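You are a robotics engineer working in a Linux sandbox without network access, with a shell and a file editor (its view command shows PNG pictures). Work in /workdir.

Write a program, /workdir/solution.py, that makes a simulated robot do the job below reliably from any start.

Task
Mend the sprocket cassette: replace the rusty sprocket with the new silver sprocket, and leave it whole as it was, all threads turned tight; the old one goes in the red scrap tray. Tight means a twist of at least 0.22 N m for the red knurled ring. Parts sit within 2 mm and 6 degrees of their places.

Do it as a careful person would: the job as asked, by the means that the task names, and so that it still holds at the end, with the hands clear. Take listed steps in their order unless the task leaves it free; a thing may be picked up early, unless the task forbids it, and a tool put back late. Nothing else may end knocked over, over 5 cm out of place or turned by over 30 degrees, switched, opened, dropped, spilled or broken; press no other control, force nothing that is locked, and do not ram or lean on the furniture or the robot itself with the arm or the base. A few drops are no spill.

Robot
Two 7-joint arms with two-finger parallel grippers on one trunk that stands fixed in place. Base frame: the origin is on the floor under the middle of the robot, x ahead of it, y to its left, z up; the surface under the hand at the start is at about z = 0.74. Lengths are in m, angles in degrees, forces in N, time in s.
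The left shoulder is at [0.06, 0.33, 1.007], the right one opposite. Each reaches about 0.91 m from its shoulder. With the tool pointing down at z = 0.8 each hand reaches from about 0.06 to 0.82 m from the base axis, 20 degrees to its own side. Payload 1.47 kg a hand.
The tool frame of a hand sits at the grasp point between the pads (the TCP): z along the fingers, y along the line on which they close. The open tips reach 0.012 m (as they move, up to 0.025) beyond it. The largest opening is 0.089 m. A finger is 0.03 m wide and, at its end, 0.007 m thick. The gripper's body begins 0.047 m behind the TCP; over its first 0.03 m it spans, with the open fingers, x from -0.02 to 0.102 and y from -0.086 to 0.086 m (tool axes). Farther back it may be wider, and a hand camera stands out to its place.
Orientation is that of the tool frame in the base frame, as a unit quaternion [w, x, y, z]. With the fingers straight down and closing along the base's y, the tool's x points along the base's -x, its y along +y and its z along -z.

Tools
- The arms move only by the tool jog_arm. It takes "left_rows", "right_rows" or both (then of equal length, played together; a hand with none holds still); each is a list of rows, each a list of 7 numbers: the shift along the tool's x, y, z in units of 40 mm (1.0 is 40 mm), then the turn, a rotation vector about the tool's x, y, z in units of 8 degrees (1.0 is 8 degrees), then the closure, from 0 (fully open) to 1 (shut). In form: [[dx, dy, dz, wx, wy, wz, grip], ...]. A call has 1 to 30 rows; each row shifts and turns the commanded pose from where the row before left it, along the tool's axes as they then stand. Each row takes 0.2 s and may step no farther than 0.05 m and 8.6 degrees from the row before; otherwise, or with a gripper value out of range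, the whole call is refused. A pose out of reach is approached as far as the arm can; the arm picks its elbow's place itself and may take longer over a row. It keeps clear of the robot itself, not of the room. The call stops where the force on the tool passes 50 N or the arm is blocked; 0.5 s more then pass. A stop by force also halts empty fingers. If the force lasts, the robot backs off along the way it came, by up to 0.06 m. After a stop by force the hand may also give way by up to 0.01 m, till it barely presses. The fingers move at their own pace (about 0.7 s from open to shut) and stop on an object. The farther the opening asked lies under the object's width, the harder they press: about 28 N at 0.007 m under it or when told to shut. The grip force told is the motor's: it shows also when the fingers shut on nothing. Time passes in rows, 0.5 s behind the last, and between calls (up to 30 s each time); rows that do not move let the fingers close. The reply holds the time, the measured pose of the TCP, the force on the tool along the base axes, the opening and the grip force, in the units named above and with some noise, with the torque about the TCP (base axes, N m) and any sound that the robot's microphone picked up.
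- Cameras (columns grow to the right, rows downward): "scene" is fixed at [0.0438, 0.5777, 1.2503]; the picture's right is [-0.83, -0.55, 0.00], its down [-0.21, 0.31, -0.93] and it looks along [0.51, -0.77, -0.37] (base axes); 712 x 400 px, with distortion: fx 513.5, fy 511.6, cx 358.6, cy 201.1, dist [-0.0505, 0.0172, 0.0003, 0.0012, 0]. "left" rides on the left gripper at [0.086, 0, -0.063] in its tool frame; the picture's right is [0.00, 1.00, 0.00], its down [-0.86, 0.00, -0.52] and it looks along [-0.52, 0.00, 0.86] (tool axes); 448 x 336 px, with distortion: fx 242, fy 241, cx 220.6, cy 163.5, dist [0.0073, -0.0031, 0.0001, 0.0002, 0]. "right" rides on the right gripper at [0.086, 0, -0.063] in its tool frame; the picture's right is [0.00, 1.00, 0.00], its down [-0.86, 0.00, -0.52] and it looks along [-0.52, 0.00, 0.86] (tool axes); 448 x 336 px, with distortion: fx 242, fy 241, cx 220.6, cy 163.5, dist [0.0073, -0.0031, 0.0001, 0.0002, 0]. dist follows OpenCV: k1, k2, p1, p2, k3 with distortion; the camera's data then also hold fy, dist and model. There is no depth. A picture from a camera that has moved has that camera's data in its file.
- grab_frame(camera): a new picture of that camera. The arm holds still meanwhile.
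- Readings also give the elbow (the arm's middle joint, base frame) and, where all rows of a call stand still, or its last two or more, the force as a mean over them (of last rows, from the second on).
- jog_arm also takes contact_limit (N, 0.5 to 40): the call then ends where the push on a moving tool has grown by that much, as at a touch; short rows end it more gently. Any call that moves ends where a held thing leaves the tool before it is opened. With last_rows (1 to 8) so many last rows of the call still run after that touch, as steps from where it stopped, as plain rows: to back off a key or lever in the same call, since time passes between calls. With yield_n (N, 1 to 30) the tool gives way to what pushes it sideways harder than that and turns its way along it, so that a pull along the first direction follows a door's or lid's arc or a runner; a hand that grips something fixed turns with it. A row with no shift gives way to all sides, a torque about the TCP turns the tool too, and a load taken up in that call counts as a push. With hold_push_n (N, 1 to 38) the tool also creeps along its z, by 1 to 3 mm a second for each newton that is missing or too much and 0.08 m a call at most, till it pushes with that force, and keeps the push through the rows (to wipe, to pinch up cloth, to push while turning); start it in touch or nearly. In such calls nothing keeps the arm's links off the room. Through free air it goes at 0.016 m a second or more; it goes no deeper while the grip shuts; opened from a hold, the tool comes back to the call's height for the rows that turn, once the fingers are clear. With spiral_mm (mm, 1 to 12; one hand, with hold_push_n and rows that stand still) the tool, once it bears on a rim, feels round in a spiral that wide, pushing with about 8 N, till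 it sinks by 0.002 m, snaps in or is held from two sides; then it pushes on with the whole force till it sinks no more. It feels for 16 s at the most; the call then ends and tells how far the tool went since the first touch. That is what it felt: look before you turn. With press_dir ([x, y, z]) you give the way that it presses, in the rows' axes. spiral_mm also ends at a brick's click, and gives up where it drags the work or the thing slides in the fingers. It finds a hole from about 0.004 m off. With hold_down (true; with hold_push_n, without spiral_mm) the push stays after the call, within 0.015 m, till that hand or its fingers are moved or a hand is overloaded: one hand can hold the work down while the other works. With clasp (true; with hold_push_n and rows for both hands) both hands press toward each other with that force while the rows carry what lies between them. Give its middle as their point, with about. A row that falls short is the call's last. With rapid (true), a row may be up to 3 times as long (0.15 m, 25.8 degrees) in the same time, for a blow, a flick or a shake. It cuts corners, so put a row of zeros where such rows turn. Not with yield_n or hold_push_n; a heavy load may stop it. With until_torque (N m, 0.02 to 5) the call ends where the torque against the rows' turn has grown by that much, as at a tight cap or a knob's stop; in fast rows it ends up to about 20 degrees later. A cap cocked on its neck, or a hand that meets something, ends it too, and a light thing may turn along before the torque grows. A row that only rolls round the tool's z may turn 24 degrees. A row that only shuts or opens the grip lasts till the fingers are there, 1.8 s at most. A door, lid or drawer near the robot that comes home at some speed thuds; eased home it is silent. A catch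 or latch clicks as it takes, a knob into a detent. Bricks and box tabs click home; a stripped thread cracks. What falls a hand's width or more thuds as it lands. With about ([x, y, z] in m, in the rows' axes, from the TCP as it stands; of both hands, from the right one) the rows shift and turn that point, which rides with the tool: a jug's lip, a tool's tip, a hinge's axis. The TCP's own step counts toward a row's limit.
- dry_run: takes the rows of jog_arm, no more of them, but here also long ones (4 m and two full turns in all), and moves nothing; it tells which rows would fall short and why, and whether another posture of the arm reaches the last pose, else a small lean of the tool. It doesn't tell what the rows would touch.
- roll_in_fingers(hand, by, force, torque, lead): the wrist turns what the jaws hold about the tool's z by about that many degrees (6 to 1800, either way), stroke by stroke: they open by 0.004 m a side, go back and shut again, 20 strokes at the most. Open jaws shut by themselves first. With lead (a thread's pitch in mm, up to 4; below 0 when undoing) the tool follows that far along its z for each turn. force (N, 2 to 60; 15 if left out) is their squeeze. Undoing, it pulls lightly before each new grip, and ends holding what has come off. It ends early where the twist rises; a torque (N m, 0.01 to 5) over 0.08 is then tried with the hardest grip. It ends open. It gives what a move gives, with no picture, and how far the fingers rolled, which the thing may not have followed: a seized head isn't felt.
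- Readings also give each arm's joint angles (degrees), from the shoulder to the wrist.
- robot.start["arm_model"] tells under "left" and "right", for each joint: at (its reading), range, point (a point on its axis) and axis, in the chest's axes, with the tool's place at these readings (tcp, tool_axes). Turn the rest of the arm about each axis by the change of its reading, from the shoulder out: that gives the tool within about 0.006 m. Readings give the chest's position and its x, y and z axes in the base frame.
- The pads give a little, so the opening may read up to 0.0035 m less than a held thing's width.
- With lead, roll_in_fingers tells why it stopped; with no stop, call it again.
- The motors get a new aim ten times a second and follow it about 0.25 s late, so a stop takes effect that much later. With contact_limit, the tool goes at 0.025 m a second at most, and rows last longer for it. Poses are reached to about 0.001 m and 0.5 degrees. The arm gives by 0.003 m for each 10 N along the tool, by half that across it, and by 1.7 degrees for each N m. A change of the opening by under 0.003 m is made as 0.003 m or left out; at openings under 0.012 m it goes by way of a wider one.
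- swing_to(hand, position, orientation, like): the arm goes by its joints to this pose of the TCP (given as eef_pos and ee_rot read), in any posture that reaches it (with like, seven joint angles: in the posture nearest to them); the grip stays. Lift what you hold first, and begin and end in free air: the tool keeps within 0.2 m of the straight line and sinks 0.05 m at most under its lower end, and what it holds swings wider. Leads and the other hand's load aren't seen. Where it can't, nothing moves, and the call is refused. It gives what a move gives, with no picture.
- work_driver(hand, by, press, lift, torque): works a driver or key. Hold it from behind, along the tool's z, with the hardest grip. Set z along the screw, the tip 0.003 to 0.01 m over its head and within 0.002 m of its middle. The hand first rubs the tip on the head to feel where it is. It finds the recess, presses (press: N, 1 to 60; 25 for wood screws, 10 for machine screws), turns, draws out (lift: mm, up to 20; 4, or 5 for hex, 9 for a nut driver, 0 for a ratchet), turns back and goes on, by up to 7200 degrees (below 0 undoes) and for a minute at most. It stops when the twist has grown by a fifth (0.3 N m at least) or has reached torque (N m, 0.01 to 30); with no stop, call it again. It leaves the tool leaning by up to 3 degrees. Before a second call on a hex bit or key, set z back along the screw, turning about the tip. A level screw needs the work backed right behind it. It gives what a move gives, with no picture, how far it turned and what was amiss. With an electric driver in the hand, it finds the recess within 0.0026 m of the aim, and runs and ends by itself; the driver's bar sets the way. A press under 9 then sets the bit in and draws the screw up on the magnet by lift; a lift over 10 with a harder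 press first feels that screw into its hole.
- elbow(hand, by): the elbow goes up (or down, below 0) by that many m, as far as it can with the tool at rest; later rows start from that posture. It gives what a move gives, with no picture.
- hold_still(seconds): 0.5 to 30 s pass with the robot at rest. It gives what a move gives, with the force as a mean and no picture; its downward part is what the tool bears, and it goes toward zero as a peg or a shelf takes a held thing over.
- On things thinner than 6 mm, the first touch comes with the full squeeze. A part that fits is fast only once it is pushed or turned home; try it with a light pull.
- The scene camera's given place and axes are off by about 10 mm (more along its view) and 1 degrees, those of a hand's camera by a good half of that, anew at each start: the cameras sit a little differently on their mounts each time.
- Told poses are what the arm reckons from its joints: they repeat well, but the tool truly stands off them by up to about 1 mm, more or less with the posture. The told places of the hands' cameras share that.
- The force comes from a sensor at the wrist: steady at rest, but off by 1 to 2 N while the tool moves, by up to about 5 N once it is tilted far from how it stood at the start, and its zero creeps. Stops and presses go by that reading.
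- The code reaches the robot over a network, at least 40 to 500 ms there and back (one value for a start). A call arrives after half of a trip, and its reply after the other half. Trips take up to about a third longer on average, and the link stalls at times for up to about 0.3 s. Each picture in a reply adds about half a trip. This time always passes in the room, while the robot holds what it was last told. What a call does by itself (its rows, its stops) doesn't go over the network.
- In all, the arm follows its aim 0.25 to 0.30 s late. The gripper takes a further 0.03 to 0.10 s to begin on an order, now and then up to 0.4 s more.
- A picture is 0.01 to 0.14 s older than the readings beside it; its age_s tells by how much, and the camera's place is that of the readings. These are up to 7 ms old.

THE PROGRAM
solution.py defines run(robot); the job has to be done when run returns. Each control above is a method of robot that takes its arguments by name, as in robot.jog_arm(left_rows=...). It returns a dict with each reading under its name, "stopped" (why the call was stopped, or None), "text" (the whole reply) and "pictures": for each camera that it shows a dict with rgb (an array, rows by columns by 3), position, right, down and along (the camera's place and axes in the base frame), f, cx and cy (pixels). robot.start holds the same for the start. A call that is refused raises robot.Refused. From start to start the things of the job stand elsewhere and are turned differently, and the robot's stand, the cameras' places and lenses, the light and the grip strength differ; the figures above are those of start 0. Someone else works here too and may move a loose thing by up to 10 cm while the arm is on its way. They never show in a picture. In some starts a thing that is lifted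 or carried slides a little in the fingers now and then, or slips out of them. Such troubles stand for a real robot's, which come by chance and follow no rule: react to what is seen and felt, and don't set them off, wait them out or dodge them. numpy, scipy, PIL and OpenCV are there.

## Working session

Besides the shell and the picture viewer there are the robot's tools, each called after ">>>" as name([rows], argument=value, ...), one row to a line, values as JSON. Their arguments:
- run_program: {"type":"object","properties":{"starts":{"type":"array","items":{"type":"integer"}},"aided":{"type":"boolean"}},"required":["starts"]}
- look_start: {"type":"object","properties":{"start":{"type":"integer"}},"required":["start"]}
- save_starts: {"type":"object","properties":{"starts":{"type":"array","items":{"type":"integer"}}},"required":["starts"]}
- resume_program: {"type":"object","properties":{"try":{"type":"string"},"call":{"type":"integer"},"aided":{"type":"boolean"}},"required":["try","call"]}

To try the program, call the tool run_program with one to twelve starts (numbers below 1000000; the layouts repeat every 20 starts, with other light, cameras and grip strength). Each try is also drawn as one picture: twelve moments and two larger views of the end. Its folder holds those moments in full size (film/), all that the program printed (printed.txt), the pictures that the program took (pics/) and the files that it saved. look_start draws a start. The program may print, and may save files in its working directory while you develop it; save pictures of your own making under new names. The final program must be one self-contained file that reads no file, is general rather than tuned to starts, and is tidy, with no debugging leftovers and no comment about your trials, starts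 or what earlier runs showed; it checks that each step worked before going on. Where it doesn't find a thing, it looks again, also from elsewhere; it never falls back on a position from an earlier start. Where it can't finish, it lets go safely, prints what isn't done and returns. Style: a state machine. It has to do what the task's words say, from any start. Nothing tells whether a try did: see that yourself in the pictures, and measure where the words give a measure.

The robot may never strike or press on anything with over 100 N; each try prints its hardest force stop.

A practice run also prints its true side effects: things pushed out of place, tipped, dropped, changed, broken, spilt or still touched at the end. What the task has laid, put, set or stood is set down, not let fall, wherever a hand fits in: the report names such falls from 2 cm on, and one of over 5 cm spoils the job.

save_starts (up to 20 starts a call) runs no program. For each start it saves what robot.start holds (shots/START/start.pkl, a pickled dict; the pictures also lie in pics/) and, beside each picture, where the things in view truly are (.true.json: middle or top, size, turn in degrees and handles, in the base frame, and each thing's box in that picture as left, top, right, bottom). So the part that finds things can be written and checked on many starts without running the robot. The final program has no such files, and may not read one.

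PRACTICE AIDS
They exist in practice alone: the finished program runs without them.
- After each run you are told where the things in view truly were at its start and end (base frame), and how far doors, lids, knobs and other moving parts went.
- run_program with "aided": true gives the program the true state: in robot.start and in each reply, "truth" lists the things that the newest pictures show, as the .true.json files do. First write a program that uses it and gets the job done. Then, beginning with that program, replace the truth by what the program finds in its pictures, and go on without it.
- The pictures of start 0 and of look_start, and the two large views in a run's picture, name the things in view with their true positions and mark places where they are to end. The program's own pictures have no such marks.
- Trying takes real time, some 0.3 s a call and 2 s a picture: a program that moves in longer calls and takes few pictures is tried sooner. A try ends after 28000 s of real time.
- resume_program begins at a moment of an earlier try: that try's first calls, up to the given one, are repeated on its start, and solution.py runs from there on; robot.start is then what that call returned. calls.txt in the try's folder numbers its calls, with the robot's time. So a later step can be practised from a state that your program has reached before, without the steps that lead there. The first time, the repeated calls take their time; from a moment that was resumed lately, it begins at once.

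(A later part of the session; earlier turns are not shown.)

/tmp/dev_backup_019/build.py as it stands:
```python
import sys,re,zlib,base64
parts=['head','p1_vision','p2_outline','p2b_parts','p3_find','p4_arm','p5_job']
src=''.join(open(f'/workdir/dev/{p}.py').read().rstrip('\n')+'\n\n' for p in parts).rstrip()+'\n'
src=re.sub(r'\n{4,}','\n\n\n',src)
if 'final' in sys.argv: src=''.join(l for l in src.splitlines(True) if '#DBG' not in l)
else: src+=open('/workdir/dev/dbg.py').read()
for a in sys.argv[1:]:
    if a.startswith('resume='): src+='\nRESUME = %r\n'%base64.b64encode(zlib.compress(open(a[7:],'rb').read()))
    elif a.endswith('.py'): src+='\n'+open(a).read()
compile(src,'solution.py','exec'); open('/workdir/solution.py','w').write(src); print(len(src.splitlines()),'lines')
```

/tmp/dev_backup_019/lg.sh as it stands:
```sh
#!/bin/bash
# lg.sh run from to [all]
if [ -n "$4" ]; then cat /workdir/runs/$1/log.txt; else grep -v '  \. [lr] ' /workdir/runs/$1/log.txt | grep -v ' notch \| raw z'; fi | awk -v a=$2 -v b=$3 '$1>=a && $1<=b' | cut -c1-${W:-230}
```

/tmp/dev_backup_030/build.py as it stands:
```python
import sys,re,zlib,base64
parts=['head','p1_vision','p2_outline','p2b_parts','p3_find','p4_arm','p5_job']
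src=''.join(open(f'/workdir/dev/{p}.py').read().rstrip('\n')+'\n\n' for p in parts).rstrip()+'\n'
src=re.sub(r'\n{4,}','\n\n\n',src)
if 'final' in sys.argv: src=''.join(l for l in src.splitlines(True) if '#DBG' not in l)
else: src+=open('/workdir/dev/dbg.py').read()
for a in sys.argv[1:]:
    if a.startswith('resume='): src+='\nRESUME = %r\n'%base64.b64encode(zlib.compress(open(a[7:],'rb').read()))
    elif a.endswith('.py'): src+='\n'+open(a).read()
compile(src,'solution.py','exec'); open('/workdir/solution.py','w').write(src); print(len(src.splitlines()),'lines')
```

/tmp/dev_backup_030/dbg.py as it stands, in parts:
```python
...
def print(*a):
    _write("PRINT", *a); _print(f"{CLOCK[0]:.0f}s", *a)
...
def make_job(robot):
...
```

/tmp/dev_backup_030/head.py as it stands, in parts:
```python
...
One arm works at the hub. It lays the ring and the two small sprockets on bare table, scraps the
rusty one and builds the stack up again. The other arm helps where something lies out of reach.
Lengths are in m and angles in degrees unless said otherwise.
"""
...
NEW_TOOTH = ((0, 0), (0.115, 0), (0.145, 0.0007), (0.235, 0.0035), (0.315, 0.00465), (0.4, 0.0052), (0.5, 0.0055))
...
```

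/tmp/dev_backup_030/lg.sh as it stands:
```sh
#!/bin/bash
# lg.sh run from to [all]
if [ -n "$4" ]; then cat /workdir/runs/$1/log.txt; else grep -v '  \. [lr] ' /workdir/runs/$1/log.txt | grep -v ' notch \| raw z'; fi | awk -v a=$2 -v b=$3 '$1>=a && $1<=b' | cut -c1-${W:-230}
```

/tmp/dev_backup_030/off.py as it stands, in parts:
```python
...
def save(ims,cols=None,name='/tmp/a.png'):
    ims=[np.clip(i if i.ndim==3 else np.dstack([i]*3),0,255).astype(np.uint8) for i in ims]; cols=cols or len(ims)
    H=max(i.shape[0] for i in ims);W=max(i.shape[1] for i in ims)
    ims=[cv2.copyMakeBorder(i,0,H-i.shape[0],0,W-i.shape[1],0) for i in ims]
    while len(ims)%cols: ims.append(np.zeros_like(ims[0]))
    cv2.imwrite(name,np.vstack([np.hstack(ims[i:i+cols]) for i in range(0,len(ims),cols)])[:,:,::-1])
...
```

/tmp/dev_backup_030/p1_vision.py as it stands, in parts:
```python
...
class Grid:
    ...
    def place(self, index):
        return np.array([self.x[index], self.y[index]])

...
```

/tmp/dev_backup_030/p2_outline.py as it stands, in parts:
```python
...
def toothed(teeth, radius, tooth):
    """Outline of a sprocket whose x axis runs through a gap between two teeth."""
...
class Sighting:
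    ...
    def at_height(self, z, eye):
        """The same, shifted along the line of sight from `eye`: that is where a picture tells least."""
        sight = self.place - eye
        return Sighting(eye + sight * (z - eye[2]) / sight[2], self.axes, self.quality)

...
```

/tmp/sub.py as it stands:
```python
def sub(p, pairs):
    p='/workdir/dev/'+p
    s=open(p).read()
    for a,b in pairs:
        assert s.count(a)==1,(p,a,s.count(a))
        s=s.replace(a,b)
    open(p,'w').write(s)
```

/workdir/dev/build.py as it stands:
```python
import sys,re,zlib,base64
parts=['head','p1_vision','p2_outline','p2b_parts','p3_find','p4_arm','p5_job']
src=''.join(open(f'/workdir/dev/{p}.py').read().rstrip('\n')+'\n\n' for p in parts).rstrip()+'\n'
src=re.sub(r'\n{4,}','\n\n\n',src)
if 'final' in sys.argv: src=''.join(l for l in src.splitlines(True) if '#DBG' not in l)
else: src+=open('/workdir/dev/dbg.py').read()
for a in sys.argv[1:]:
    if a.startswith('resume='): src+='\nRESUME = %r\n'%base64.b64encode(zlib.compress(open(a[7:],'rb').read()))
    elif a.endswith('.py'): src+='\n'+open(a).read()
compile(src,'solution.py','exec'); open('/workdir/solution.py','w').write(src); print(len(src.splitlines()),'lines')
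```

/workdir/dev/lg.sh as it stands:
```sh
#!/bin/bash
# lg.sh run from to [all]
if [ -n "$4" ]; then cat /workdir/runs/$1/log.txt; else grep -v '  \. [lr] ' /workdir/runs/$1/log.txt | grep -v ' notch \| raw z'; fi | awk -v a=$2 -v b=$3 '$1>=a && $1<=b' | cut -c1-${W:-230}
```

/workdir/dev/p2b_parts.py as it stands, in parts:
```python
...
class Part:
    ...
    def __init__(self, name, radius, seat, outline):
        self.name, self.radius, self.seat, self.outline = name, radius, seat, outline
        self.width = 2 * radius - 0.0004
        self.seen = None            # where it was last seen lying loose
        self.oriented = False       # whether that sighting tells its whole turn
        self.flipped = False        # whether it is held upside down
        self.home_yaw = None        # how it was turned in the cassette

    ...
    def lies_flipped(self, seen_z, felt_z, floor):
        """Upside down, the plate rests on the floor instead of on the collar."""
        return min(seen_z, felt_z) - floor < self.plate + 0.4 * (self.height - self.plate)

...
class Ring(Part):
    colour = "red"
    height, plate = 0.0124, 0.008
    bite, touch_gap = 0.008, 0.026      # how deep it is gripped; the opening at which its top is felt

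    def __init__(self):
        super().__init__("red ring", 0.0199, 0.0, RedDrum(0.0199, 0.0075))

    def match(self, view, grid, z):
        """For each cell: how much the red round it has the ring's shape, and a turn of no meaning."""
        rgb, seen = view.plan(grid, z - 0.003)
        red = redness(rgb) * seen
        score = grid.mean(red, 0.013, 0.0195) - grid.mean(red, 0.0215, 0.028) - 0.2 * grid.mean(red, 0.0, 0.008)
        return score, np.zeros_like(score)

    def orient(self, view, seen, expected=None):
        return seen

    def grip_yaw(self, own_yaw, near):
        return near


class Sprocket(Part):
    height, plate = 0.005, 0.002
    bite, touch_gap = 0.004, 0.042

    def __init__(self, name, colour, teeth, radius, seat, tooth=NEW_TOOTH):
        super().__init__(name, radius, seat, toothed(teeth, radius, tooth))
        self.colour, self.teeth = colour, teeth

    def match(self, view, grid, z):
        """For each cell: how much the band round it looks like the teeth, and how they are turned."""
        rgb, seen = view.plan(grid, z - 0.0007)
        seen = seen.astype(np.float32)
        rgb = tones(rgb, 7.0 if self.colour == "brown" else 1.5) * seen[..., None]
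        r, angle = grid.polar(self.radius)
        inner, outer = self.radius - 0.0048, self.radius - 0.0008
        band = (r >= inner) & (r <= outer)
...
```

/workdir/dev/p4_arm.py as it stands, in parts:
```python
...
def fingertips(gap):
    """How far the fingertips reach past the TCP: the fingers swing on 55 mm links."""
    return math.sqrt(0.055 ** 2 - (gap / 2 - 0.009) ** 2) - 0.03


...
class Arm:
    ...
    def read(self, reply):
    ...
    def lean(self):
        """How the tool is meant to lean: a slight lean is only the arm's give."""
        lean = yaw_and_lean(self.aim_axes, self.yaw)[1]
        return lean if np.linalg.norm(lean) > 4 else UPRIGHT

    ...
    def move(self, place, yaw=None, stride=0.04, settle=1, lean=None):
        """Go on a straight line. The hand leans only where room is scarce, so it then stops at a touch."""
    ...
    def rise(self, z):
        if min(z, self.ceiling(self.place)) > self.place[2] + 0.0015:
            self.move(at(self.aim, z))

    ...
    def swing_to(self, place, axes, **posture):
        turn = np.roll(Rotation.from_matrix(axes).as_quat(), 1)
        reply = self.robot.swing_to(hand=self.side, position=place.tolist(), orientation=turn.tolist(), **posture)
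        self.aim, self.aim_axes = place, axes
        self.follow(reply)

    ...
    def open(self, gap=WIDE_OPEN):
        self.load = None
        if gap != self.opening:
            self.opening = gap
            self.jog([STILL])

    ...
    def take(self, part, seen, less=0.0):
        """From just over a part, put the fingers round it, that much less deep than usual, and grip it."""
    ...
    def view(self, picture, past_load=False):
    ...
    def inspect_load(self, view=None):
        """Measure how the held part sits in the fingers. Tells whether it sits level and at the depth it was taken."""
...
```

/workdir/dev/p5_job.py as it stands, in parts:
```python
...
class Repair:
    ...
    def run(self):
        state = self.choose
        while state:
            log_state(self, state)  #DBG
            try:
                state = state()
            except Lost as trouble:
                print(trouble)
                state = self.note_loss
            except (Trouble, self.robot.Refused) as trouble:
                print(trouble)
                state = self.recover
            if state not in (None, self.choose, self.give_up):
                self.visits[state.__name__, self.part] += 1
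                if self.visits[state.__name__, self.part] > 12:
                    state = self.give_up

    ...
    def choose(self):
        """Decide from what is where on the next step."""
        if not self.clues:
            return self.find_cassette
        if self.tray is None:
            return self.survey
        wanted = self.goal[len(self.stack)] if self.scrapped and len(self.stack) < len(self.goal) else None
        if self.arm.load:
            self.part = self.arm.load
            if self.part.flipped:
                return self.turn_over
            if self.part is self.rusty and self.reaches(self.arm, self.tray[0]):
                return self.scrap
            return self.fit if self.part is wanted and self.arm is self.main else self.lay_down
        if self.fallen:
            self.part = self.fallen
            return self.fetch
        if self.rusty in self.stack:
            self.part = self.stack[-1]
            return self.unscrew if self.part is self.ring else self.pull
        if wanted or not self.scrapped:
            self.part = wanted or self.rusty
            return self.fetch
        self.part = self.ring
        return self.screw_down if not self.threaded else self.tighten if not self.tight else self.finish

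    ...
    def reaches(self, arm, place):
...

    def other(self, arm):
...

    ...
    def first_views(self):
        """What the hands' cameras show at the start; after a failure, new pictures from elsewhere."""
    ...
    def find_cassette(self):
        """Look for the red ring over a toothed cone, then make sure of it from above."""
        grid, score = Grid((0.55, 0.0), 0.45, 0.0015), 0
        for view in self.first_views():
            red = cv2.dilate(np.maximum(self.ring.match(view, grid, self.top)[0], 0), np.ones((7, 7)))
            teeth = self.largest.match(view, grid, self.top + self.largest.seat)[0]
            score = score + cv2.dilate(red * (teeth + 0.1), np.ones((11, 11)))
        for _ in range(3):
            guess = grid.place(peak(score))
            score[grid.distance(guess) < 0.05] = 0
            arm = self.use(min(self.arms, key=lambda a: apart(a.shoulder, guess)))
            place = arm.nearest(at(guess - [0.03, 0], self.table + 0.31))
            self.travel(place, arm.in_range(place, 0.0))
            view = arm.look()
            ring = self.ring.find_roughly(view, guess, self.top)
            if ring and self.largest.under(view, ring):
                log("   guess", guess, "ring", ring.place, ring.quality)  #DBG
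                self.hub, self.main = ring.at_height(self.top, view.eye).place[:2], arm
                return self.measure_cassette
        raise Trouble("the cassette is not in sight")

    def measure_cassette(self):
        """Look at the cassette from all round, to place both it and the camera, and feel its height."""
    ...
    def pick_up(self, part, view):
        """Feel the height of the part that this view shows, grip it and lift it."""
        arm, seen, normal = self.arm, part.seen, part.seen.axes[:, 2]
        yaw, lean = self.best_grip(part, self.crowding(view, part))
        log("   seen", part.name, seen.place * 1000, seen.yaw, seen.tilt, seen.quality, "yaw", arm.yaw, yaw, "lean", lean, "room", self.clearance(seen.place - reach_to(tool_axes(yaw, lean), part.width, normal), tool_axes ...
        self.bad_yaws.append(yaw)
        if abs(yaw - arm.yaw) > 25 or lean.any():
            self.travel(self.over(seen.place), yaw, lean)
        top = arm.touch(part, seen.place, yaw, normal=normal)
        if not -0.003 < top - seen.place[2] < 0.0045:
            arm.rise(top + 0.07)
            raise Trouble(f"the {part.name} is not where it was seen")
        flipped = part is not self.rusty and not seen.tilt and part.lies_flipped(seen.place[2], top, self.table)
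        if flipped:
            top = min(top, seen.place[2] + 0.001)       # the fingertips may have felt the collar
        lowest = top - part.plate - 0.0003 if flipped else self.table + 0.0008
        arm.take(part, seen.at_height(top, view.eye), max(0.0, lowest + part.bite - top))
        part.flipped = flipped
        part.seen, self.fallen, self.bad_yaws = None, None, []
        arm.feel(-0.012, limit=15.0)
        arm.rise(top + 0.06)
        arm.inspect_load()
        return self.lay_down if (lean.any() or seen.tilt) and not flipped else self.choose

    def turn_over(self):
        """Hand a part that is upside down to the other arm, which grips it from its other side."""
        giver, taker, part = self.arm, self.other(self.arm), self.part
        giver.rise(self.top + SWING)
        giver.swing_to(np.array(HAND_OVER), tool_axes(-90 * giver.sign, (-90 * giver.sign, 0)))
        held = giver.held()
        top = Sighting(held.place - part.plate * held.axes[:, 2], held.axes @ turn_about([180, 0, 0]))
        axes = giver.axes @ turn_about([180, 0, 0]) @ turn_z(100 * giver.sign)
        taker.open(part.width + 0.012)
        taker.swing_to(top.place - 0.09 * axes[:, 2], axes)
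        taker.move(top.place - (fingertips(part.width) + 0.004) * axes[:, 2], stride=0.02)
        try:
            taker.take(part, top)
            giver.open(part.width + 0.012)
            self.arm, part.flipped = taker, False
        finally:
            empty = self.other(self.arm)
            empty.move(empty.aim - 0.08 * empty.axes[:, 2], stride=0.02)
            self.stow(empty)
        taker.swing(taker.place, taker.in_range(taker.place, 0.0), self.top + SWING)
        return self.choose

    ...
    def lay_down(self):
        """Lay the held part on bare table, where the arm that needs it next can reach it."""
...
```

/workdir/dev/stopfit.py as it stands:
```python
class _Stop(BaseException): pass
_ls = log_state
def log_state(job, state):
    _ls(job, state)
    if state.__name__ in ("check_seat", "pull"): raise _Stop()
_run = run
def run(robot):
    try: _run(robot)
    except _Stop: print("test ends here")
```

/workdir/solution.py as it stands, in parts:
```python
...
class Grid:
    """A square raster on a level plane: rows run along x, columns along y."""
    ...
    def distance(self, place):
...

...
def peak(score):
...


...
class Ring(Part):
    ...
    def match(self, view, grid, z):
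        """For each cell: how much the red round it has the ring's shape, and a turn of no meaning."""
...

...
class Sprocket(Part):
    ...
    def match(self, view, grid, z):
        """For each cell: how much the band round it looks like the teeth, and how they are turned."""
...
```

```bash
cd /workdir; W=260 dev/lg.sh 035_start100 0 700 | grep -v 'PIC [0-9]* $' | cut -c1-260 | head -50; grep -E 'swing_to' runs/035_start100/log.txt | cut -c1-150
```

```text
 199.3 PRINT swing refused it found no way there; nothing moved
 215.7       PIC 124 new silver sprocket [0.504, 0.053, 0.766] y-73.0 t0; gold sprocket [0.53, -0.07, 0.879] y-90.0 t0; black sprocket [0.359, -0.089, 0.847] y-50.0 t179; red knurled ring [0.394, -0.006, 0.746] y179.0 t0; rusty sprocket [0.53, -0.07, 0.874] y-
 215.7    spot [0.3584 -0.0896] seen 0.8481 not bare 0.
 221.0    put black sprocket over floor -0.9055 [0.2 0. 0.5]
 224.0 STATE fetch black sprocket #128
 237.1    seen black sprocket [360.11 -90.48 741.78] -170.22 0. 0.727 yaw -0.4584 9.78 lean [0. 0.] room 0.0683
 243.1    touch black sprocket found-expected 0.3054
 249.5 PRINT the fingers did not get hold of the black sprocket
 249.5 STATE fetch black sprocket #144
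 256.9    seen black sprocket [361.06 -90.79 741.91] -170.93 0. 0.7586 yaw -52.21 -50.93 lean [0. 0.] room 0.0363
 261.8    touch black sprocket found-expected 0.267
 268.2 HEARD stopped in row 2 (right hand): the held thing left the tool; the commanded pose is now the measured one
 268.2 PRINT the black sprocket slipped out of the fingers
 268.2 STATE note_loss black sprocket #157
 269.4 STATE fetch black sprocket #160
 273.4    on hub None
 289.9    on hub None
 292.2 STATE fetch black sprocket #175
 297.0    seen black sprocket [360.16 -91.11 741.81] -51.12 0. 0.6788 yaw -0.3438 8.88 lean [0. 0.] room 0.0684
 303.2    touch black sprocket found-expected 0.2756
 308.8 HEARD stopped in row 1 (right hand): the held thing left the tool; the commanded pose is now the measured one
 309.9 PRINT the fingers did not get hold of the black sprocket
 309.9 STATE fetch black sprocket #186
 317.8       PIC 191 black sprocket [0.36, -0.091, 0.742] y-51.0 t180
 317.8    seen black sprocket [360.52 -91.20 742.42] 8.47 0. 0.7643 yaw -88.54 -51.53 lean [0. 0.] room 0.0363
 328.2    touch black sprocket found-expected -0.257
 335.5       PIC 203 black sprocket [0.36, -0.091, 0.777] y-52.0 t180
 335.5    in hand black sprocket offset [0.0301 0.1524 24.59] deep -2.65 moved [0.4117 0.1216 -2.65] 59.52 tilt 1.79 q 0.4737 at [0.3606 -0.0916 0.7768]
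 335.5 STATE turn_over black sprocket #203
 366.2 PRINT swing refused it found no way there; nothing moved
 379.2 STATE lay_down black sprocket #216
 382.7       PIC 219 black sprocket [0.358, -0.09, 0.845] y-100.0 t1
 382.7    spot [0.3584 -0.0896] seen 0.8398 not bare 0.
 387.5    put black sprocket over floor 0.3462 [0.2 -0.1 0.3]
 390.6 STATE pull gold sprocket #223
 390.6 PRINT test ends here
 176.3       . r #110 swing_to [340.10 0.4 1030.60] -269.89 off [0.1 0.4 0.6] J [36 -17 -15 156 104 73 38] F [-3.70 0. -2.40] T [0.16 -0.05 -0.54] gap
 183.9       . l #112 swing_to [339.90 111.50 1030.70] 370.23 off [0.1 -0.2 -0.3] J [5 -20 -12 160 83 90 140] F [-0.4 -0.1 0.3] T [0.06 0.09 0.08] gap
 199.3       . r #118 swing_to [300.10 -400.50 1121.00] -49.80 off [0.1 -0.5 1.00] J [-5 -43 -6 127 -4 96 -140] F [0.6 0.5 -0.1] T [-0.08 0.09 -0.01] 
 230.8       . l #132 swing_to [300.30 399.50 1119.70] 49.80 off [0.3 -0.5 -0.3] J [-5 -43 -6 127 -4 96 -140] F [-0.1 -0.1 -0.1] T [0.02 -0.03 -0.01] 
 288.6       . r #171 swing_to [531.10 -70.10 995.50] -15.87 off [0.7 -0.5 0.6] J [21 12 8 97 -2 71 -134] F [0.7 0.4 0.1] T [-0.05 0.09 0.] gap 88.80 
 342.4       . r #205 swing_to [340.70 -0.4 1030.40] -270.00 off [0.7 -0.4 0.4] J [63 -22 -41 156 101 64 35] F [-3.40 0. -2.40] T [0.16 -0.04 -0.49] g
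 350.5       . l #207 swing_to [341.20 116.60 1030.00] 370.07 off [0.4 0.4 -0.4] J [3 -19 -11 159 82 92 140] F [0.1 0. -0.1] T [0. 0.08 0.01] gap 63.6
 366.2       . r #213 swing_to [300.30 -400.10 1120.00] -50.16 off [0.3 -0.1 0.] J [-5 -43 -6 127 -4 96 -140] F [0.7 0.1 -0.1] T [0. 0.1 0.] gap 63.60
```

```bash
cd /workdir; for r in "243 250" "261 269" "303 310" "328 336" "350 362"; do W=300 dev/lg.sh 035_start100 $r all | grep '  \. '; echo; done | sed 's/J \[[^]]*\]//' | cut -c1-230; grep -m2 'hardest' runs/035_start100/log.txt | cut -c1-330
```

```text
 243.1       . r #139 16 [358.90 -91.10 765.80] 9.87 off [-1.20 -0.6 7.30]  F [0.6 0. 0.5] T [0.02 0.08 -0.01] gap 41.60 0.4 STOP 
 244.1       . r #140 2 [358.90 -91.10 768.10] 9.98 off [0. 0. 0.3]  F [0.5 0.1 0.2] T [-0.02 0.05 -0.01] gap 41.60 0.1  
 245.6       . r #141 1 [359.00 -91.10 768.10] 9.87 off [0.1 0. 0.3]  F [0.4 0. 0.] T [0. 0.04 0.] gap 63.60 0.  
 246.8       . r #142 3 [360.00 -90.50 762.00] 9.87 off [0.1 -0. -0.1]  F [0.7 0.3 0.] T [-0.03 0.1 0.] gap 63.60 0.1  
 248.1       . r #143 1 [361.90 -90.30 766.50] 9.87 off [2.00 0.2 4.40]  F [0.2 -2.10 9.00] T [-0.21 0.03 -0.02] gap 40.40 2.60  
 249.5       . r #144 1 [361.70 -90.10 765.70] 9.87 off [-0.2 0.2 -0.8]  F [0.8 0.1 0.1] T [-0.01 0.1 -0.01] gap 63.60 0.1  

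 261.8       . r #151 16 [361.90 -90.40 765.90] -50.67 off [0.8 0.4 7.30]  F [0.2 -0.1 1.30] T [0.02 0.05 0.] gap 41.60 0. STOP 
 262.9       . r #152 2 [361.40 -91.20 768.00] -50.67 off [-0.5 -0.8 0.1]  F [0.5 0.1 -0.1] T [0. 0.06 0.] gap 41.60 0.1  
 263.9       . r #153 1 [361.50 -91.20 768.00] -50.67 off [-0.4 -0.8 0.1]  F [0.5 -0.1 -0.2] T [0.02 0.06 0.] gap 63.60 0.  
 265.2       . r #154 3 [360.40 -91.80 762.10] -50.67 off [-0.6 -1.20 -0.1]  F [0.4 0.2 -0.1] T [-0.02 0.05 0.] gap 63.60 0.  
 266.4       . r #155 1 [360.90 -91.50 764.00] -50.67 off [-0.1 -0.9 1.80]  F [-1.00 -1.00 5.20] T [0.06 0.02 0.] gap 50.00 25.40  
 267.1       . r #156 6 [361.90 -90.30 766.20] -50.67 off [0.9 0.3 -8.00]  F [1.10 0. 4.30] T [0.08 -0.04 -0.01] gap 39.60 6.70 STOP 
 268.2       . r #157 2 [361.30 -91.50 801.00] -50.82 off [-0.6 -1.20 -1.20]  F [0.6 0. -0.1] T [0. 0.08 0.] gap 40.00 0. STOP stopped in row 2 (right hand): the held thing left the tool; the commanded pose is now the measured one

 303.2       . r #181 16 [360.30 -90.40 765.80] 8.72 off [0.1 0.7 7.30]  F [0.7 0.3 0.4] T [-0.03 0.09 0.] gap 41.60 0.1 STOP 
 304.2       . r #182 2 [360.10 -90.60 767.70] 8.72 off [-0.2 -0.2 -0.1]  F [0.7 0. 0.] T [0. 0.09 0.] gap 41.60 0.  
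 305.5       . r #183 1 [360.20 -90.60 767.70] 8.72 off [-0.1 -0.2 -0.1]  F [0.8 0.1 -0.1] T [-0.01 0.11 0.] gap 63.60 0.  
 306.7       . r #184 3 [359.60 -91.70 761.90] 8.72 off [-0.4 -0.6 -0.2]  F [0.7 0. 0.1] T [0.02 0.09 -0.01] gap 63.60 0.1  
 308.8       . r #185 1 [361.20 -91.30 766.10] 8.83 off [1.20 -0.2 4.00]  F [0.3 -0.5 1.10] T [0.06 0.08 0.] gap 39.60 6.90 STOP stopped in row 1 (right hand): the held thing left the tool; the commanded pose is now the measured o
 309.9       . r #186 1 [361.20 -91.20 766.00] 8.83 off [0. 0.1 -0.1]  F [0.6 -0.1 0.] T [0.02 0.08 0.] gap 63.60 0.  

 328.2       . r #196 16 [361.20 -90.10 765.80] -51.95 off [0.7 1.10 6.70]  F [0.5 0.1 0.9] T [0. 0.1 0.] gap 42.30 0.2 STOP 
 329.3       . r #197 2 [360.90 -90.20 767.80] -51.95 off [-0.3 -0.1 0.]  F [0.6 0.2 0.] T [-0.03 0.08 -0.01] gap 42.30 0.1  
 330.3       . r #198 1 [360.80 -90.30 767.70] -51.95 off [-0.4 -0.2 -0.1]  F [0.6 0.3 0.] T [-0.04 0.08 0.] gap 63.30 0.  
 331.6       . r #199 3 [360.30 -91.80 761.70] -51.95 off [-0.2 -0.4 -0.5]  F [0.5 0.1 0.2] T [0. 0.07 0.] gap 63.30 0.1  
 332.6       . r #200 1 [360.70 -91.30 764.10] -51.95 off [0.2 0.1 1.90]  F [-0.8 -1.10 4.80] T [0.08 0.03 0.] gap 49.20 25.80 STOP stops so far: 1, the hardest at 50 N | stopped in row 1 (right hand): the force on the tool passed
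 334.4       . r #201 6 [360.60 -91.60 775.00] -51.95 off [-0. -0.3 -1.10]  F [0.4 0.1 -0.4] T [-0.01 0.05 0.] gap 39.60 6.80  stops so far: 1, the hardest at 50 N
 335.5       . r #202 2 [360.40 -91.60 801.40] -51.95 off [-0.2 -0.3 -0.8]  F [0.8 0.2 -0.4] T [-0.02 0.11 0.01] gap 39.60 6.80  stops so far: 1, the hardest at 50 N

 350.5       . l #207 swing_to [341.20 116.60 1030.00] 370.07 off [0.4 0.4 -0.4]  F [0.1 0. -0.1] T [0. 0.08 0.01] gap 63.60 0.1  stops so far: 1, the hardest at 50 N
 353.9       . l #208 5 [340.90 53.00 1030.50] 369.73 off [0.2 0.5 0.1]  F [-0.2 0. 0.] T [0.02 0.07 0.05] gap 63.60 0.1  stops so far: 1, the hardest at 50 N
 355.4       . l #209 4 [340.20 44.40 1030.70] 369.73 off [-0.4 -0.2 0.4]  F [-0.7 0. 0.2] T [0.04 0.08 0.12] gap 63.60 0.  stops so far: 1, the hardest at 50 N
 356.6       . l #210 1 [340.60 44.50 1030.00] 369.89 off [-0. -0.1 -0.3]  F [-0.4 -0.3 0.2] T [0.09 0.12 0.1] gap 51.20 28.00  stops so far: 1, the hardest at 50 N
 357.6       . r #211 1 [340.60 -0.3 1030.50] -270.00 off [0.6 -0.3 0.5]  F [-3.60 -0.2 -2.30] T [0.18 -0.04 -0.52] gap 63.60 0.  stops so far: 1, the hardest at 50 N
 361.7       . r #212 6 [340.00 -79.90 1029.90] -270.00 off [0. 0.1 -0.1]  F [-3.10 0. -2.00] T [0.14 -0.04 -0.44] gap 63.60 0.  stops so far: 1, the hardest at 50 N

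 332.6       . r #200 1 [360.70 -91.30 764.10] -51.95 off [0.2 0.1 1.90] J [20 9 18 147 -7 25 -84] F [-0.8 -1.10 4.80] T [0.08 0.03 0.] gap 49.20 25.80 STOP stops so far: 1, the hardest at 50 N | stopped in row 1 (right hand): the force on the tool passed its limit at 50 N (the readings are from after the stop); the commanded po
 334.4       . r #201 6 [360.60 -91.60 775.00] -51.95 off [-0. -0.3 -1.10] J [19 7 19 147 -5 27 -86] F [0.4 0.1 -0.4] T [-0.01 0.05 0.] gap 39.60 6.80  stops so far: 1, the hardest at 50 N
```

```bash
cd /workdir; python3 - <<'E'
exec(open('/tmp/sub.py').read())
sub('p2b_parts.py',[
('''        self.width = 2 * radius - 0.0004
''',''),
('''        self.flipped = False        # whether it is held upside down
''','''        self.flipped = False        # whether it is upside down
'''),
('''    bite, touch_gap = 0.008, 0.026      # how deep it is gripped; the opening at which its top is felt
''','''    width, bite = 0.0394, 0.008         # how wide it is where it is gripped, and how deep that is
    touch_gap = 0.026                   # the opening at which its top is felt
'''),
('''    bite, touch_gap = 0.004, 0.042

    def __init__(self, name, colour, teeth, radius, seat, tooth=NEW_TOOTH):
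        super().__init__(name, radius, seat, toothed(teeth, radius, tooth))
        self.colour, self.teeth = colour, teeth
''','''    touch_gap = 0.042

    def __init__(self, name, colour, teeth, radius, seat, tooth=NEW_TOOTH):
        super().__init__(name, radius, seat, toothed(teeth, radius, tooth))
        self.colour, self.teeth = colour, teeth

    @property
    def width(self):
        """Upside down, the plate lies too low for the fingers, and the collar is gripped instead."""
        return 0.0392 if self.flipped else 2 * self.radius - 0.0004

    @property
    def bite(self):
        return 0.0002 if self.flipped else 0.004
'''),
])
sub('p5_job.py',[
('''            if self.part.flipped:
                return self.turn_over
            if self.part is self.rusty and self.reaches(self.arm, self.tray[0]):
                return self.scrap
''','''            if self.part is self.rusty:
                return self.scrap if self.reaches(self.arm, self.tray[0]) else self.lay_down
            if self.part.flipped:
                return self.turn_over
'''),
('''        flipped = part is not self.rusty and not seen.tilt and part.lies_flipped(seen.place[2], top, self.table)
        if flipped:
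            top = min(top, seen.place[2] + 0.001)       # the fingertips may have felt the collar
        lowest = top - part.plate - 0.0003 if flipped else self.table + 0.0008
        arm.take(part, seen.at_height(top, view.eye), max(0.0, lowest + part.bite - top))
        part.flipped = flipped
''','''        part.flipped = not seen.tilt and part.lies_flipped(seen.place[2], top, self.table)
        if part.flipped:
            top = min(top, seen.place[2] + 0.001)       # the fingertips may have felt the collar
        arm.take(part, seen.at_height(top, view.eye), max(0.0, self.table + 0.0008 + part.bite - top))
'''),
('''(lean.any() or seen.tilt) and not flipped else''','''(lean.any() or seen.tilt) and not part.flipped else'''),
('''        taker.open(part.width + 0.012)
        taker.swing_to(top.place - 0.09 * axes[:, 2], axes)
        taker.move(top.place - (fingertips(part.width) + 0.004) * axes[:, 2], stride=0.02)
        try:
            taker.take(part, top)
            giver.open(part.width + 0.012)
            self.arm, part.flipped = taker, False
        finally:
            empty = self.other(self.arm)
''','''        try:
            part.flipped = False
            taker.open(part.width + 0.012)
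            taker.swing_to(top.place - 0.09 * axes[:, 2], axes)
            taker.move(top.place - (fingertips(part.width) + 0.004) * axes[:, 2], stride=0.02)
            taker.take(part, top)
            self.arm = taker
            giver.open(giver.gap + 0.012)
        finally:
            part.flipped, empty = self.arm is giver, self.other(self.arm)
'''),
])
E
cat > dev/x3.py <<'E'
def run(robot):
    job = make_job(robot); part = job.part = job.arm.load
    try:
        job.turn_over(); job.lay_down()
        job.fallen = part
        job.run()
    except _Stop: print("test ends here")
E
python3 dev/build.py resume=runs/021_start100/state_108.pkl dev/stopfit.py dev/x3.py
```

```text
1696 lines
```

>>> resume_program(try="021_start100", call=108, aided=true)

```text
start 100: the program ran to its end; ended at 306 s after 58 calls; force stops 0; side effects: none; picture: runs/036_start100/film.png
truly, at the start (base frame, m): new silver sprocket middle [0.504, 0.053, 0.766], turned -73.0 degrees; gold sprocket middle [0.53, -0.07, 0.879], turned -90.0 degrees; black sprocket middle [0.53, -0.07, 0.884], turned -90.0 degrees; red knurled ring middle [0.53, -0.07, 0.888], turned -90.0 degrees; rusty sprocket middle [0.53, -0.07, 0.874], turned -90.0 degrees; scrap tray top [0.445, -0.216, 0.744], turned -64.0 degrees; red scrap tray middle [0.445, -0.216, 0.752], turned -64.0 degrees
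truly, at the end (base frame, m): new silver sprocket middle [0.504, 0.053, 0.766], turned -73.0 degrees; gold sprocket middle [0.53, -0.07, 0.879], turned -90.0 degrees; black sprocket middle [0.358, -0.09, 0.742], turned -40.0 degrees; red knurled ring middle [0.394, -0.006, 0.746], turned 179.0 degrees; rusty sprocket middle [0.53, -0.07, 0.874], turned -90.0 degrees; scrap tray top [0.445, -0.216, 0.744], turned -64.0 degrees; red scrap tray middle [0.445, -0.216, 0.752], turned -64.0 degrees; sprocket board middle [0.518, 0.137, 0.754], turned -73.0 degrees
306s test ends here
```

```bash
cd /workdir; W=200 dev/lg.sh 036_start100 220 700 | grep -v 'PIC [0-9]* $' | cut -c1-200 | head -30; W=300 dev/lg.sh 036_start100 240 256 all | grep '  \. ' | sed 's/J \[[^]]*\]//' | cut -c1-200; python3 dev/build.py resume=runs/021_start109/state_170.pkl dev/stopfit.py dev/x3.py
```

```text
 220.9    put black sprocket over floor -1.20 [-0.4 0. 0.4]
 224.0 STATE fetch black sprocket #128
 236.1    seen black sprocket [358.26 -89.25 742.05] -170.41 0. 0.6743 yaw -0.1146 9.59 lean [0. 0.] room 0.07
 242.4    touch black sprocket found-expected 0.2351
 249.6       PIC 146 black sprocket [0.356, -0.089, 0.778] y-50.0 t180
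 249.6    in hand black sprocket NOT SEEN
 249.6 STATE turn_over black sprocket #146
 281.8 PRINT swing refused it found no way there; nothing moved
 294.8 STATE lay_down black sprocket #159
 298.3       PIC 162 black sprocket [0.358, -0.09, 0.845] y-40.0 t0
 298.3    spot [0.3584 -0.0896] seen 0.8293 not bare 0.
 303.1    put black sprocket over floor -0.5274 [0. 0. 0.7]
 306.2 STATE pull gold sprocket #166
 306.2 PRINT test ends here
 242.4       . r #139 16 [358.20 -88.40 766.00] 9.64 off [-0.1 0.9 7.30]  F [0.6 0. 0.5] T [0. 0.09 0.] gap 41.60 0.1 STOP 
 243.4       . r #140 2 [358.00 -88.40 768.00] 9.64 off [-0.2 0. 0.]  F [0.6 0.2 -0.1] T [-0.02 0.08 0.] gap 41.60 0.1  
 244.4       . r #141 1 [357.80 -88.50 767.90] 9.64 off [-0.4 -0.1 -0.1]  F [0.7 0. 0.] T [0. 0.1 0.] gap 51.60 0.  
 245.5       . r #142 2 [358.50 -89.10 765.50] 9.64 off [0.4 0.1 -0.5]  F [0.4 0.1 0.1] T [-0.01 0.05 0.] gap 51.60 0.2  
 246.7       . r #143 1 [358.30 -89.20 766.20] 9.64 off [0.2 0. 0.2]  F [0.9 0. 1.90] T [0. 0.04 -0.02] gap 39.60 27.00  
 248.6       . r #144 6 [357.70 -89.80 777.70] 9.64 off [-0.4 -0.6 -0.3]  F [0.5 -0.1 -0.1] T [0.02 0.06 0.01] gap 39.60 28.00  
 249.6       . r #145 2 [357.10 -89.10 802.00] 9.64 off [-1.00 0.1 -0.3]  F [0.8 0.1 -0.2] T [-0.01 0.1 0.] gap 39.60 28.20  
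 251.6       . r #147 6 [358.90 -89.10 994.40] 9.64 off [0.8 0.1 -0.5]  F [0.6 0. -0.5] T [0.01 0.07 0.] gap 39.60 27.50  
1696 lines
```

```bash
cd /workdir; python3 - <<'E'
exec(open('/tmp/sub.py').read())
sub('p5_job.py',[
('''        arm.rise(top + 0.06)
        arm.inspect_load()
        return self.lay_down if (lean.any() or seen.tilt) and not part.flipped else self.choose
''','''        arm.rise(top + 0.06)
        if part.flipped:
            return self.choose
        arm.inspect_load()
        return self.lay_down if lean.any() or seen.tilt else self.choose
'''),
])
E
python3 dev/build.py resume=runs/021_start109/state_170.pkl dev/stopfit.py dev/x3.py
```

```text
1698 lines
```

>>> resume_program(try="021_start109", call=170, aided=true)

```text
start 109: the program ran to its end; ended at 473 s after 56 calls; force stops 0; side effects: none; picture: runs/037_start109/film.png
truly, at the start (base frame, m): new silver sprocket middle [0.571, 0.212, 0.766], turned -90.0 degrees; gold sprocket middle [0.58, 0.08, 0.879], turned -90.0 degrees; black sprocket middle [0.58, 0.08, 0.884], turned -90.0 degrees; red knurled ring middle [0.58, 0.08, 0.888], turned -90.0 degrees; rusty sprocket middle [0.58, 0.08, 0.874], turned -90.0 degrees; scrap tray top [0.553, -0.106, 0.744], turned -76.0 degrees; red scrap tray middle [0.553, -0.106, 0.752], turned -76.0 degrees
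truly, at the end (base frame, m): 
473s test ends here
```

```bash
cd /workdir; W=200 dev/lg.sh 037_start109 0 900 | grep -v 'PIC [0-9]* $' | cut -c1-170 | head -30; W=200 dev/lg.sh 021_start101 0 50 | cut -c1-170 | head -30
```

```text
 349.6 PRINT swing refused it found no way there; nothing moved
 368.7    spot [0.4235 0.2323] seen 0.7648 not bare 0.
 375.1    put gold sprocket over floor -0.7125 [-0.6 0. 0.6]
 378.8 STATE fetch gold sprocket #190
 393.8    seen gold sprocket [422.40 232.52 741.33] 18.96 0. 0.8588 yaw 20.15 18.96 lean [0. 0.] room 0.08
 399.9    touch gold sprocket found-expected 0.9562
 408.9 STATE turn_over gold sprocket #206
 443.2 PRINT swing refused it found no way there; nothing moved
 457.3 STATE lay_down gold sprocket #219
 462.6    spot [0.4235 0.2323] seen 0.7784 not bare 0.
 468.9    put gold sprocket over floor -0.4099 [-0.4 0.3 0.5]
 472.7 STATE pull rusty sprocket #226
 472.7 PRINT test ends here
   0.0 STATE find_cassette  #0
   4.8       PIC 3 
   7.5       PIC 5 
  10.2       PIC 7 
  10.2 PRINT the cassette is not in sight
  10.2 STATE find_cassette  #7
  15.4       PIC 10 
  20.1       PIC 13 
  22.2       PIC 15 
  23.9       PIC 17 
  29.9       PIC 20 
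  29.9 PRINT the cassette is not in sight
  29.9 STATE find_cassette  #20
  33.5       PIC 22 
  39.3       PIC 25 
  46.6       PIC 28 
  46.6    guess [0.685 0.0705] ring [0.6751 0.0782 0.9064] 0.6971
  46.6 STATE measure_cassette  #28
  48.5       PIC 30 
```

```bash
cd /workdir; ls runs/021_start101/pics/*.png | head -14 | xargs -n1 basename | tr '\n' ' '; python3 - <<'E'
from PIL import Image
import glob
fs=sorted(glob.glob('/workdir/runs/021_start101/pics/*.png'))[:12]
ims=[Image.open(f).convert('RGB').resize((448,336)) for f in fs if 'scene' not in f][:9]
W=Image.new('RGB',(448*3,336*3))
for i,m in enumerate(ims): W.paste(m,(448*(i%3),336*(i//3)))
W.save('/tmp/a.png')
E
W=130 dev/lg.sh 021_start101 0 47 all | grep '  \. ' | cut -c1-80; cat dev/t8.py; ls shots | head -50 | tr '\n' ' '
```

```text
000_left.png 000_right.png 000_scene.png 003_right.png 006_right.png 008_right.png 012_left.png 016_right.png 018_right.png 020_right.png 024_left.png 027_left.png 031_right.png 035_left.png    2.9       . l #1 swing_to [299.90 400.50 1119.80] 50.16 off [-0.1 0.5 -0.2] J
   4.8       . r #2 6 [472.10 -60.30 1049.70] -11.59 off [0.1 -0.3 -0.3] J [54 3
   7.5       . r #4 7 [639.60 -32.10 1050.30] -17.72 off [0.3 0. 0.3] J [34 47 -
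  10.2       . r #6 9 [412.00 -52.90 1050.50] -6.65 off [-0. -0.4 0.5] J [56 -7 
  12.7       . r #8 swing_to [299.40 -400.40 1119.50] -50.05 off [-0.6 -0.4 -0.5
  15.4       . l #9 10 [329.60 150.00 1080.50] 19.92 off [-0.4 -0. 0.5] J [11 -3
  17.4       . l #11 swing_to [299.50 400.50 1120.10] 50.05 off [-0.5 0.5 0.1] J
  20.1       . r #12 10 [330.00 -149.40 1079.90] -19.81 off [0. 0.6 -0.1] J [12 
  22.2       . r #14 5 [401.70 -62.60 1050.70] -7.00 off [0.2 0.4 0.7] J [13 -10
  23.9       . r #16 3 [452.90 -65.00 1050.80] -11.02 off [0.4 -0.5 0.8] J [12 -
  25.9       . r #18 swing_to [299.30 -400.30 1119.40] -50.05 off [-0.7 -0.3 -0.
  29.9       . l #19 16 [701.40 236.80 1049.60] 36.83 off [-0.1 -0.2 -0.4] J [7 
  33.5       . l #21 13 [410.40 49.90 1079.50] 20.17 off [0.4 -0.1 -0.5] J [21 -
  35.8       . l #23 swing_to [299.80 400.80 1119.90] 49.90 off [-0.2 0.8 -0.1] 
  39.3       . r #24 14 [409.30 -49.40 1079.40] -20.15 off [-0.7 0.6 -0.6] J [13
  42.2       . r #26 swing_to [301.30 -398.80 1120.00] -49.90 off [1.30 1.20 0.]
  46.6       . l #27 18 [655.10 70.50 1051.10] 21.43 off [0.1 -0. 1.10] J [19 45
exec(open('/workdir/dev/t7.py').read())
def log(*a):
    if not str(a[0]).startswith('   '): _print(*[_fmt(x) for x in a])
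def records(run):
    """(file, view, truth dict, state, part) for each hand picture of a run"""
    txt=open(f'runs/{run}/log.txt').read().split('\n'); truth={}; out=[]; state=('','');gap=0.0889
    sts=sorted(glob.glob(f'runs/{run}/state_*.pkl'),key=lambda f:int(f.split('_')[-1][:-4])); last=pickle.load(open(sts[-1],'rb'))
    files=[f for f in sorted(glob.glob(f'runs/{run}/pics/*.png')) if '000_' not in f and 'scene' not in f]
    for l in txt:
        if ' STATE ' in l: state=l.split(' STATE ')[1].rsplit('#',1)[0].strip()
        m=re.search(r' gap ([\d.]+)',l)
        if m: gap=float(m.group(1))/1000
        if ' PIC ' in l:
            for m in re.finditer(r'([a-z ]+) \[([-\d., ]+)\] y([-\d.]+) t([-\d.]+)',l):
                truth[m.group(1).strip()]=(np.array(eval(m.group(2))),float(m.group(3)),float(m.group(4)))
            if not files: break
            f=files.pop(0); side='left' if 'left' in f else 'right'
            p=loadpic(f); a=Arm.__new__(Arm); a.place,a.axes=toolpose(p); a.gap=gap; a.mount=last[side]['mount']; a.calibrated=last[side]['calibrated']; a.load=None
            out.append((f,a,a.view(p),dict(truth),state))
    return out
def recal(run,top=0.8946):
    S=[]
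    for v in views_of(run):
        r=ring.find_roughly(v,TR[int(run.split('start')[1])],top)
        b=r and big.under(v,r)
        S+=[(v,p,top+p.seat,s) for p,s in ((ring,r),(big,b)) if s]
    m,ax,true=calibrate(S)
    turns=np.array([t.yaw for (_,p,_,_),t in zip(S,true) if p is big])
    return m,ax,np.degrees(np.angle(np.exp(24j*np.radians(turns)).sum()))/24,wrap(turns,15),len(S)
TR={0:(.53,-.07),1:(.68,.08),2:(.58,.08),3:(.48,-.02),4:(.48,.08),5:(.53,-.07),6:(.53,-.07),7:(.58,-.02),8:(.63,.08),9:(.58,.08),10:(.63,-.02),16:(.68,.08)}
0 1 10 11 12 13 14 15 16 17 18 19 2 3 4 5 6 7 8 9 
```

View /tmp/a.png

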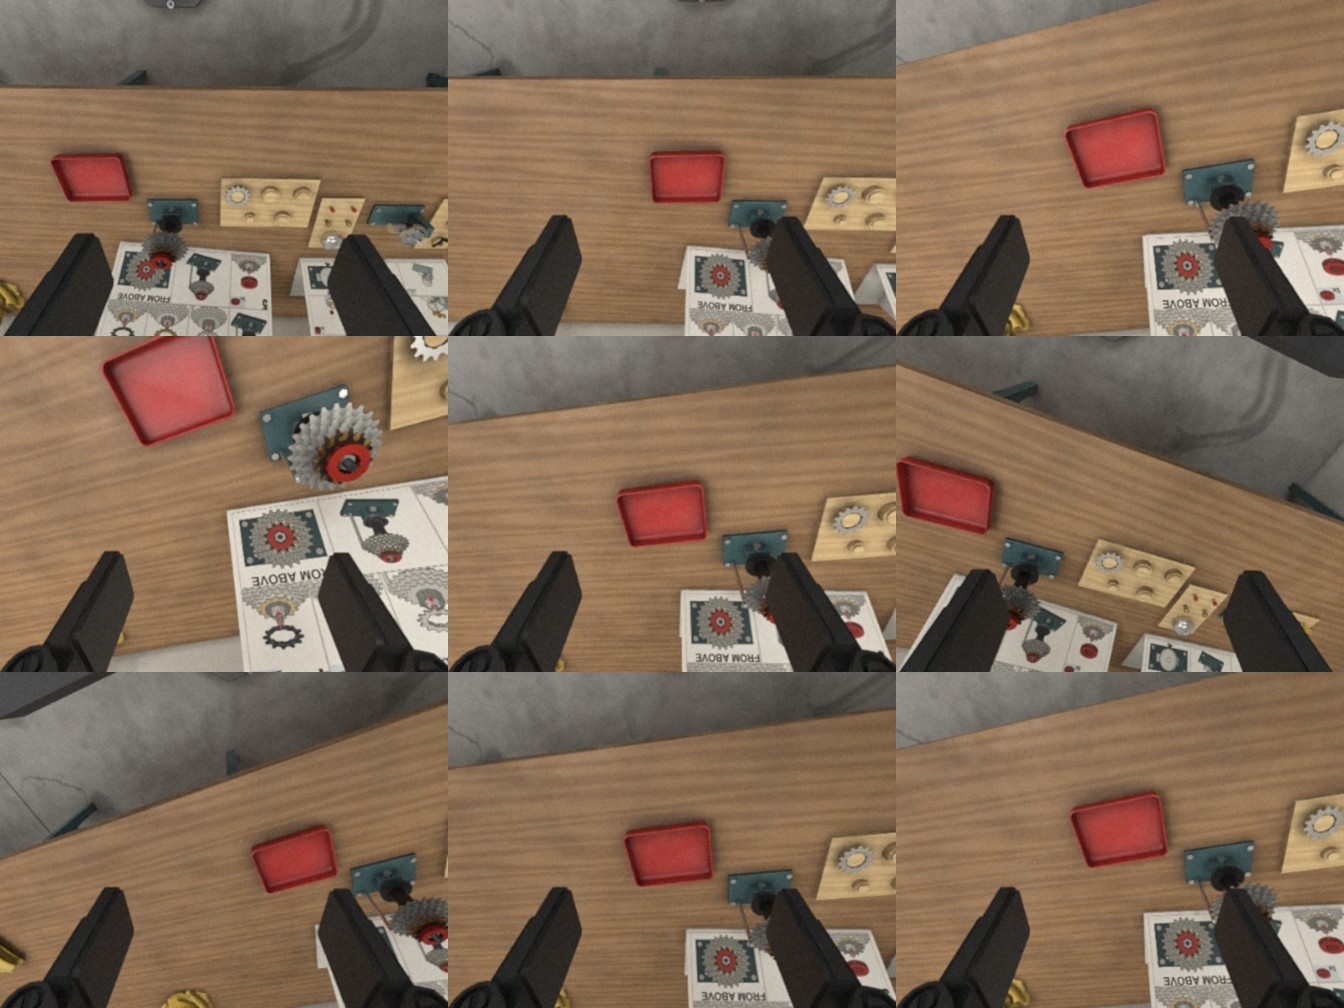

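```bash
cd /workdir; python3 - <<'E'
exec(open('/tmp/sub.py').read())
sub('p5_job.py',[
('''        grid, score = Grid((0.55, 0.0), 0.45, 0.0015), 0
        for view in self.first_views():
            red = cv2.dilate(np.maximum(self.ring.match(view, grid, self.top)[0], 0), np.ones((7, 7)))
            teeth = self.largest.match(view, grid, self.top + self.largest.seat)[0]
            score = score + cv2.dilate(red * (teeth + 0.1), np.ones((11, 11)))
        for _ in range(3):
            guess = grid.place(peak(score))
            score[grid.distance(guess) < 0.05] = 0
''','''        grid = Grid((0.55, 0.0), 0.45, 0.0015)

        def evidence(view):
            red = cv2.dilate(np.maximum(self.ring.match(view, grid, self.top)[0], 0), np.ones((7, 7)))
            teeth = self.largest.match(view, grid, self.top + self.largest.seat)[0]
            return cv2.dilate(red * (teeth + 0.1), np.ones((11, 11)))

        score = sum(map(evidence, self.first_views()))
        for _ in range(4):
            guess = grid.place(peak(score))
'''),
('''                return self.measure_cassette
        raise''','''                return self.measure_cassette
            score += evidence(view)
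            score[grid.distance(guess) < 0.04] = -np.inf
        raise'''),
('''            except (Trouble, self.robot.Refused) as trouble:
                print(trouble)
                state = self.recover
''','''            except (Trouble, ValueError, self.robot.Refused) as trouble:
                print(trouble)
                state = self.recover
'''),
])
sub('head.py',[('''rusty one and builds the stack up again. The other arm helps where something lies out of reach.
''','''rusty one and builds the stack up again. The other arm helps where something lies out of reach,
and takes over a part that has fallen upside down, to turn it.
''')])
E
python3 dev/build.py final; awk 'length>120{print FILENAME": "FNR": "length}' solution.py; python3 -m pyflakes solution.py 2>&1 | head; grep -n 'log\b\|log(\|log_\|DBG' solution.py | grep -v 'np.log'; python3 - <<'E'
import re,ast
s=open('/workdir/solution.py').read()
t=ast.parse(s)
names=set()
for n in ast.walk(t):
    if isinstance(n,(ast.FunctionDef,ast.ClassDef)): names.add(n.name)
    if isinstance(n,ast.Name) and isinstance(n.ctx,ast.Store): names.add(n.id)
    if isinstance(n,ast.Attribute) and isinstance(n.ctx,ast.Store): names.add(n.attr)
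    if isinstance(n,ast.arg): names.add(n.arg)
print([n for n in sorted(names) if len(re.findall(r'\b'+n+r'\b',s))<2])
E
grep -n 'except self.robot.Refused' -A3 solution.py
```

```text
1576 lines
python3.13: No module named pyflakes
[]
731:        except self.robot.Refused:
732-            self.move(place, yaw, lean=UPRIGHT)
733-
734-    def swing_to(self, place, axes, **posture):
```

```bash
cd /workdir; python3 dev/build.py
```

```text
1683 lines
```

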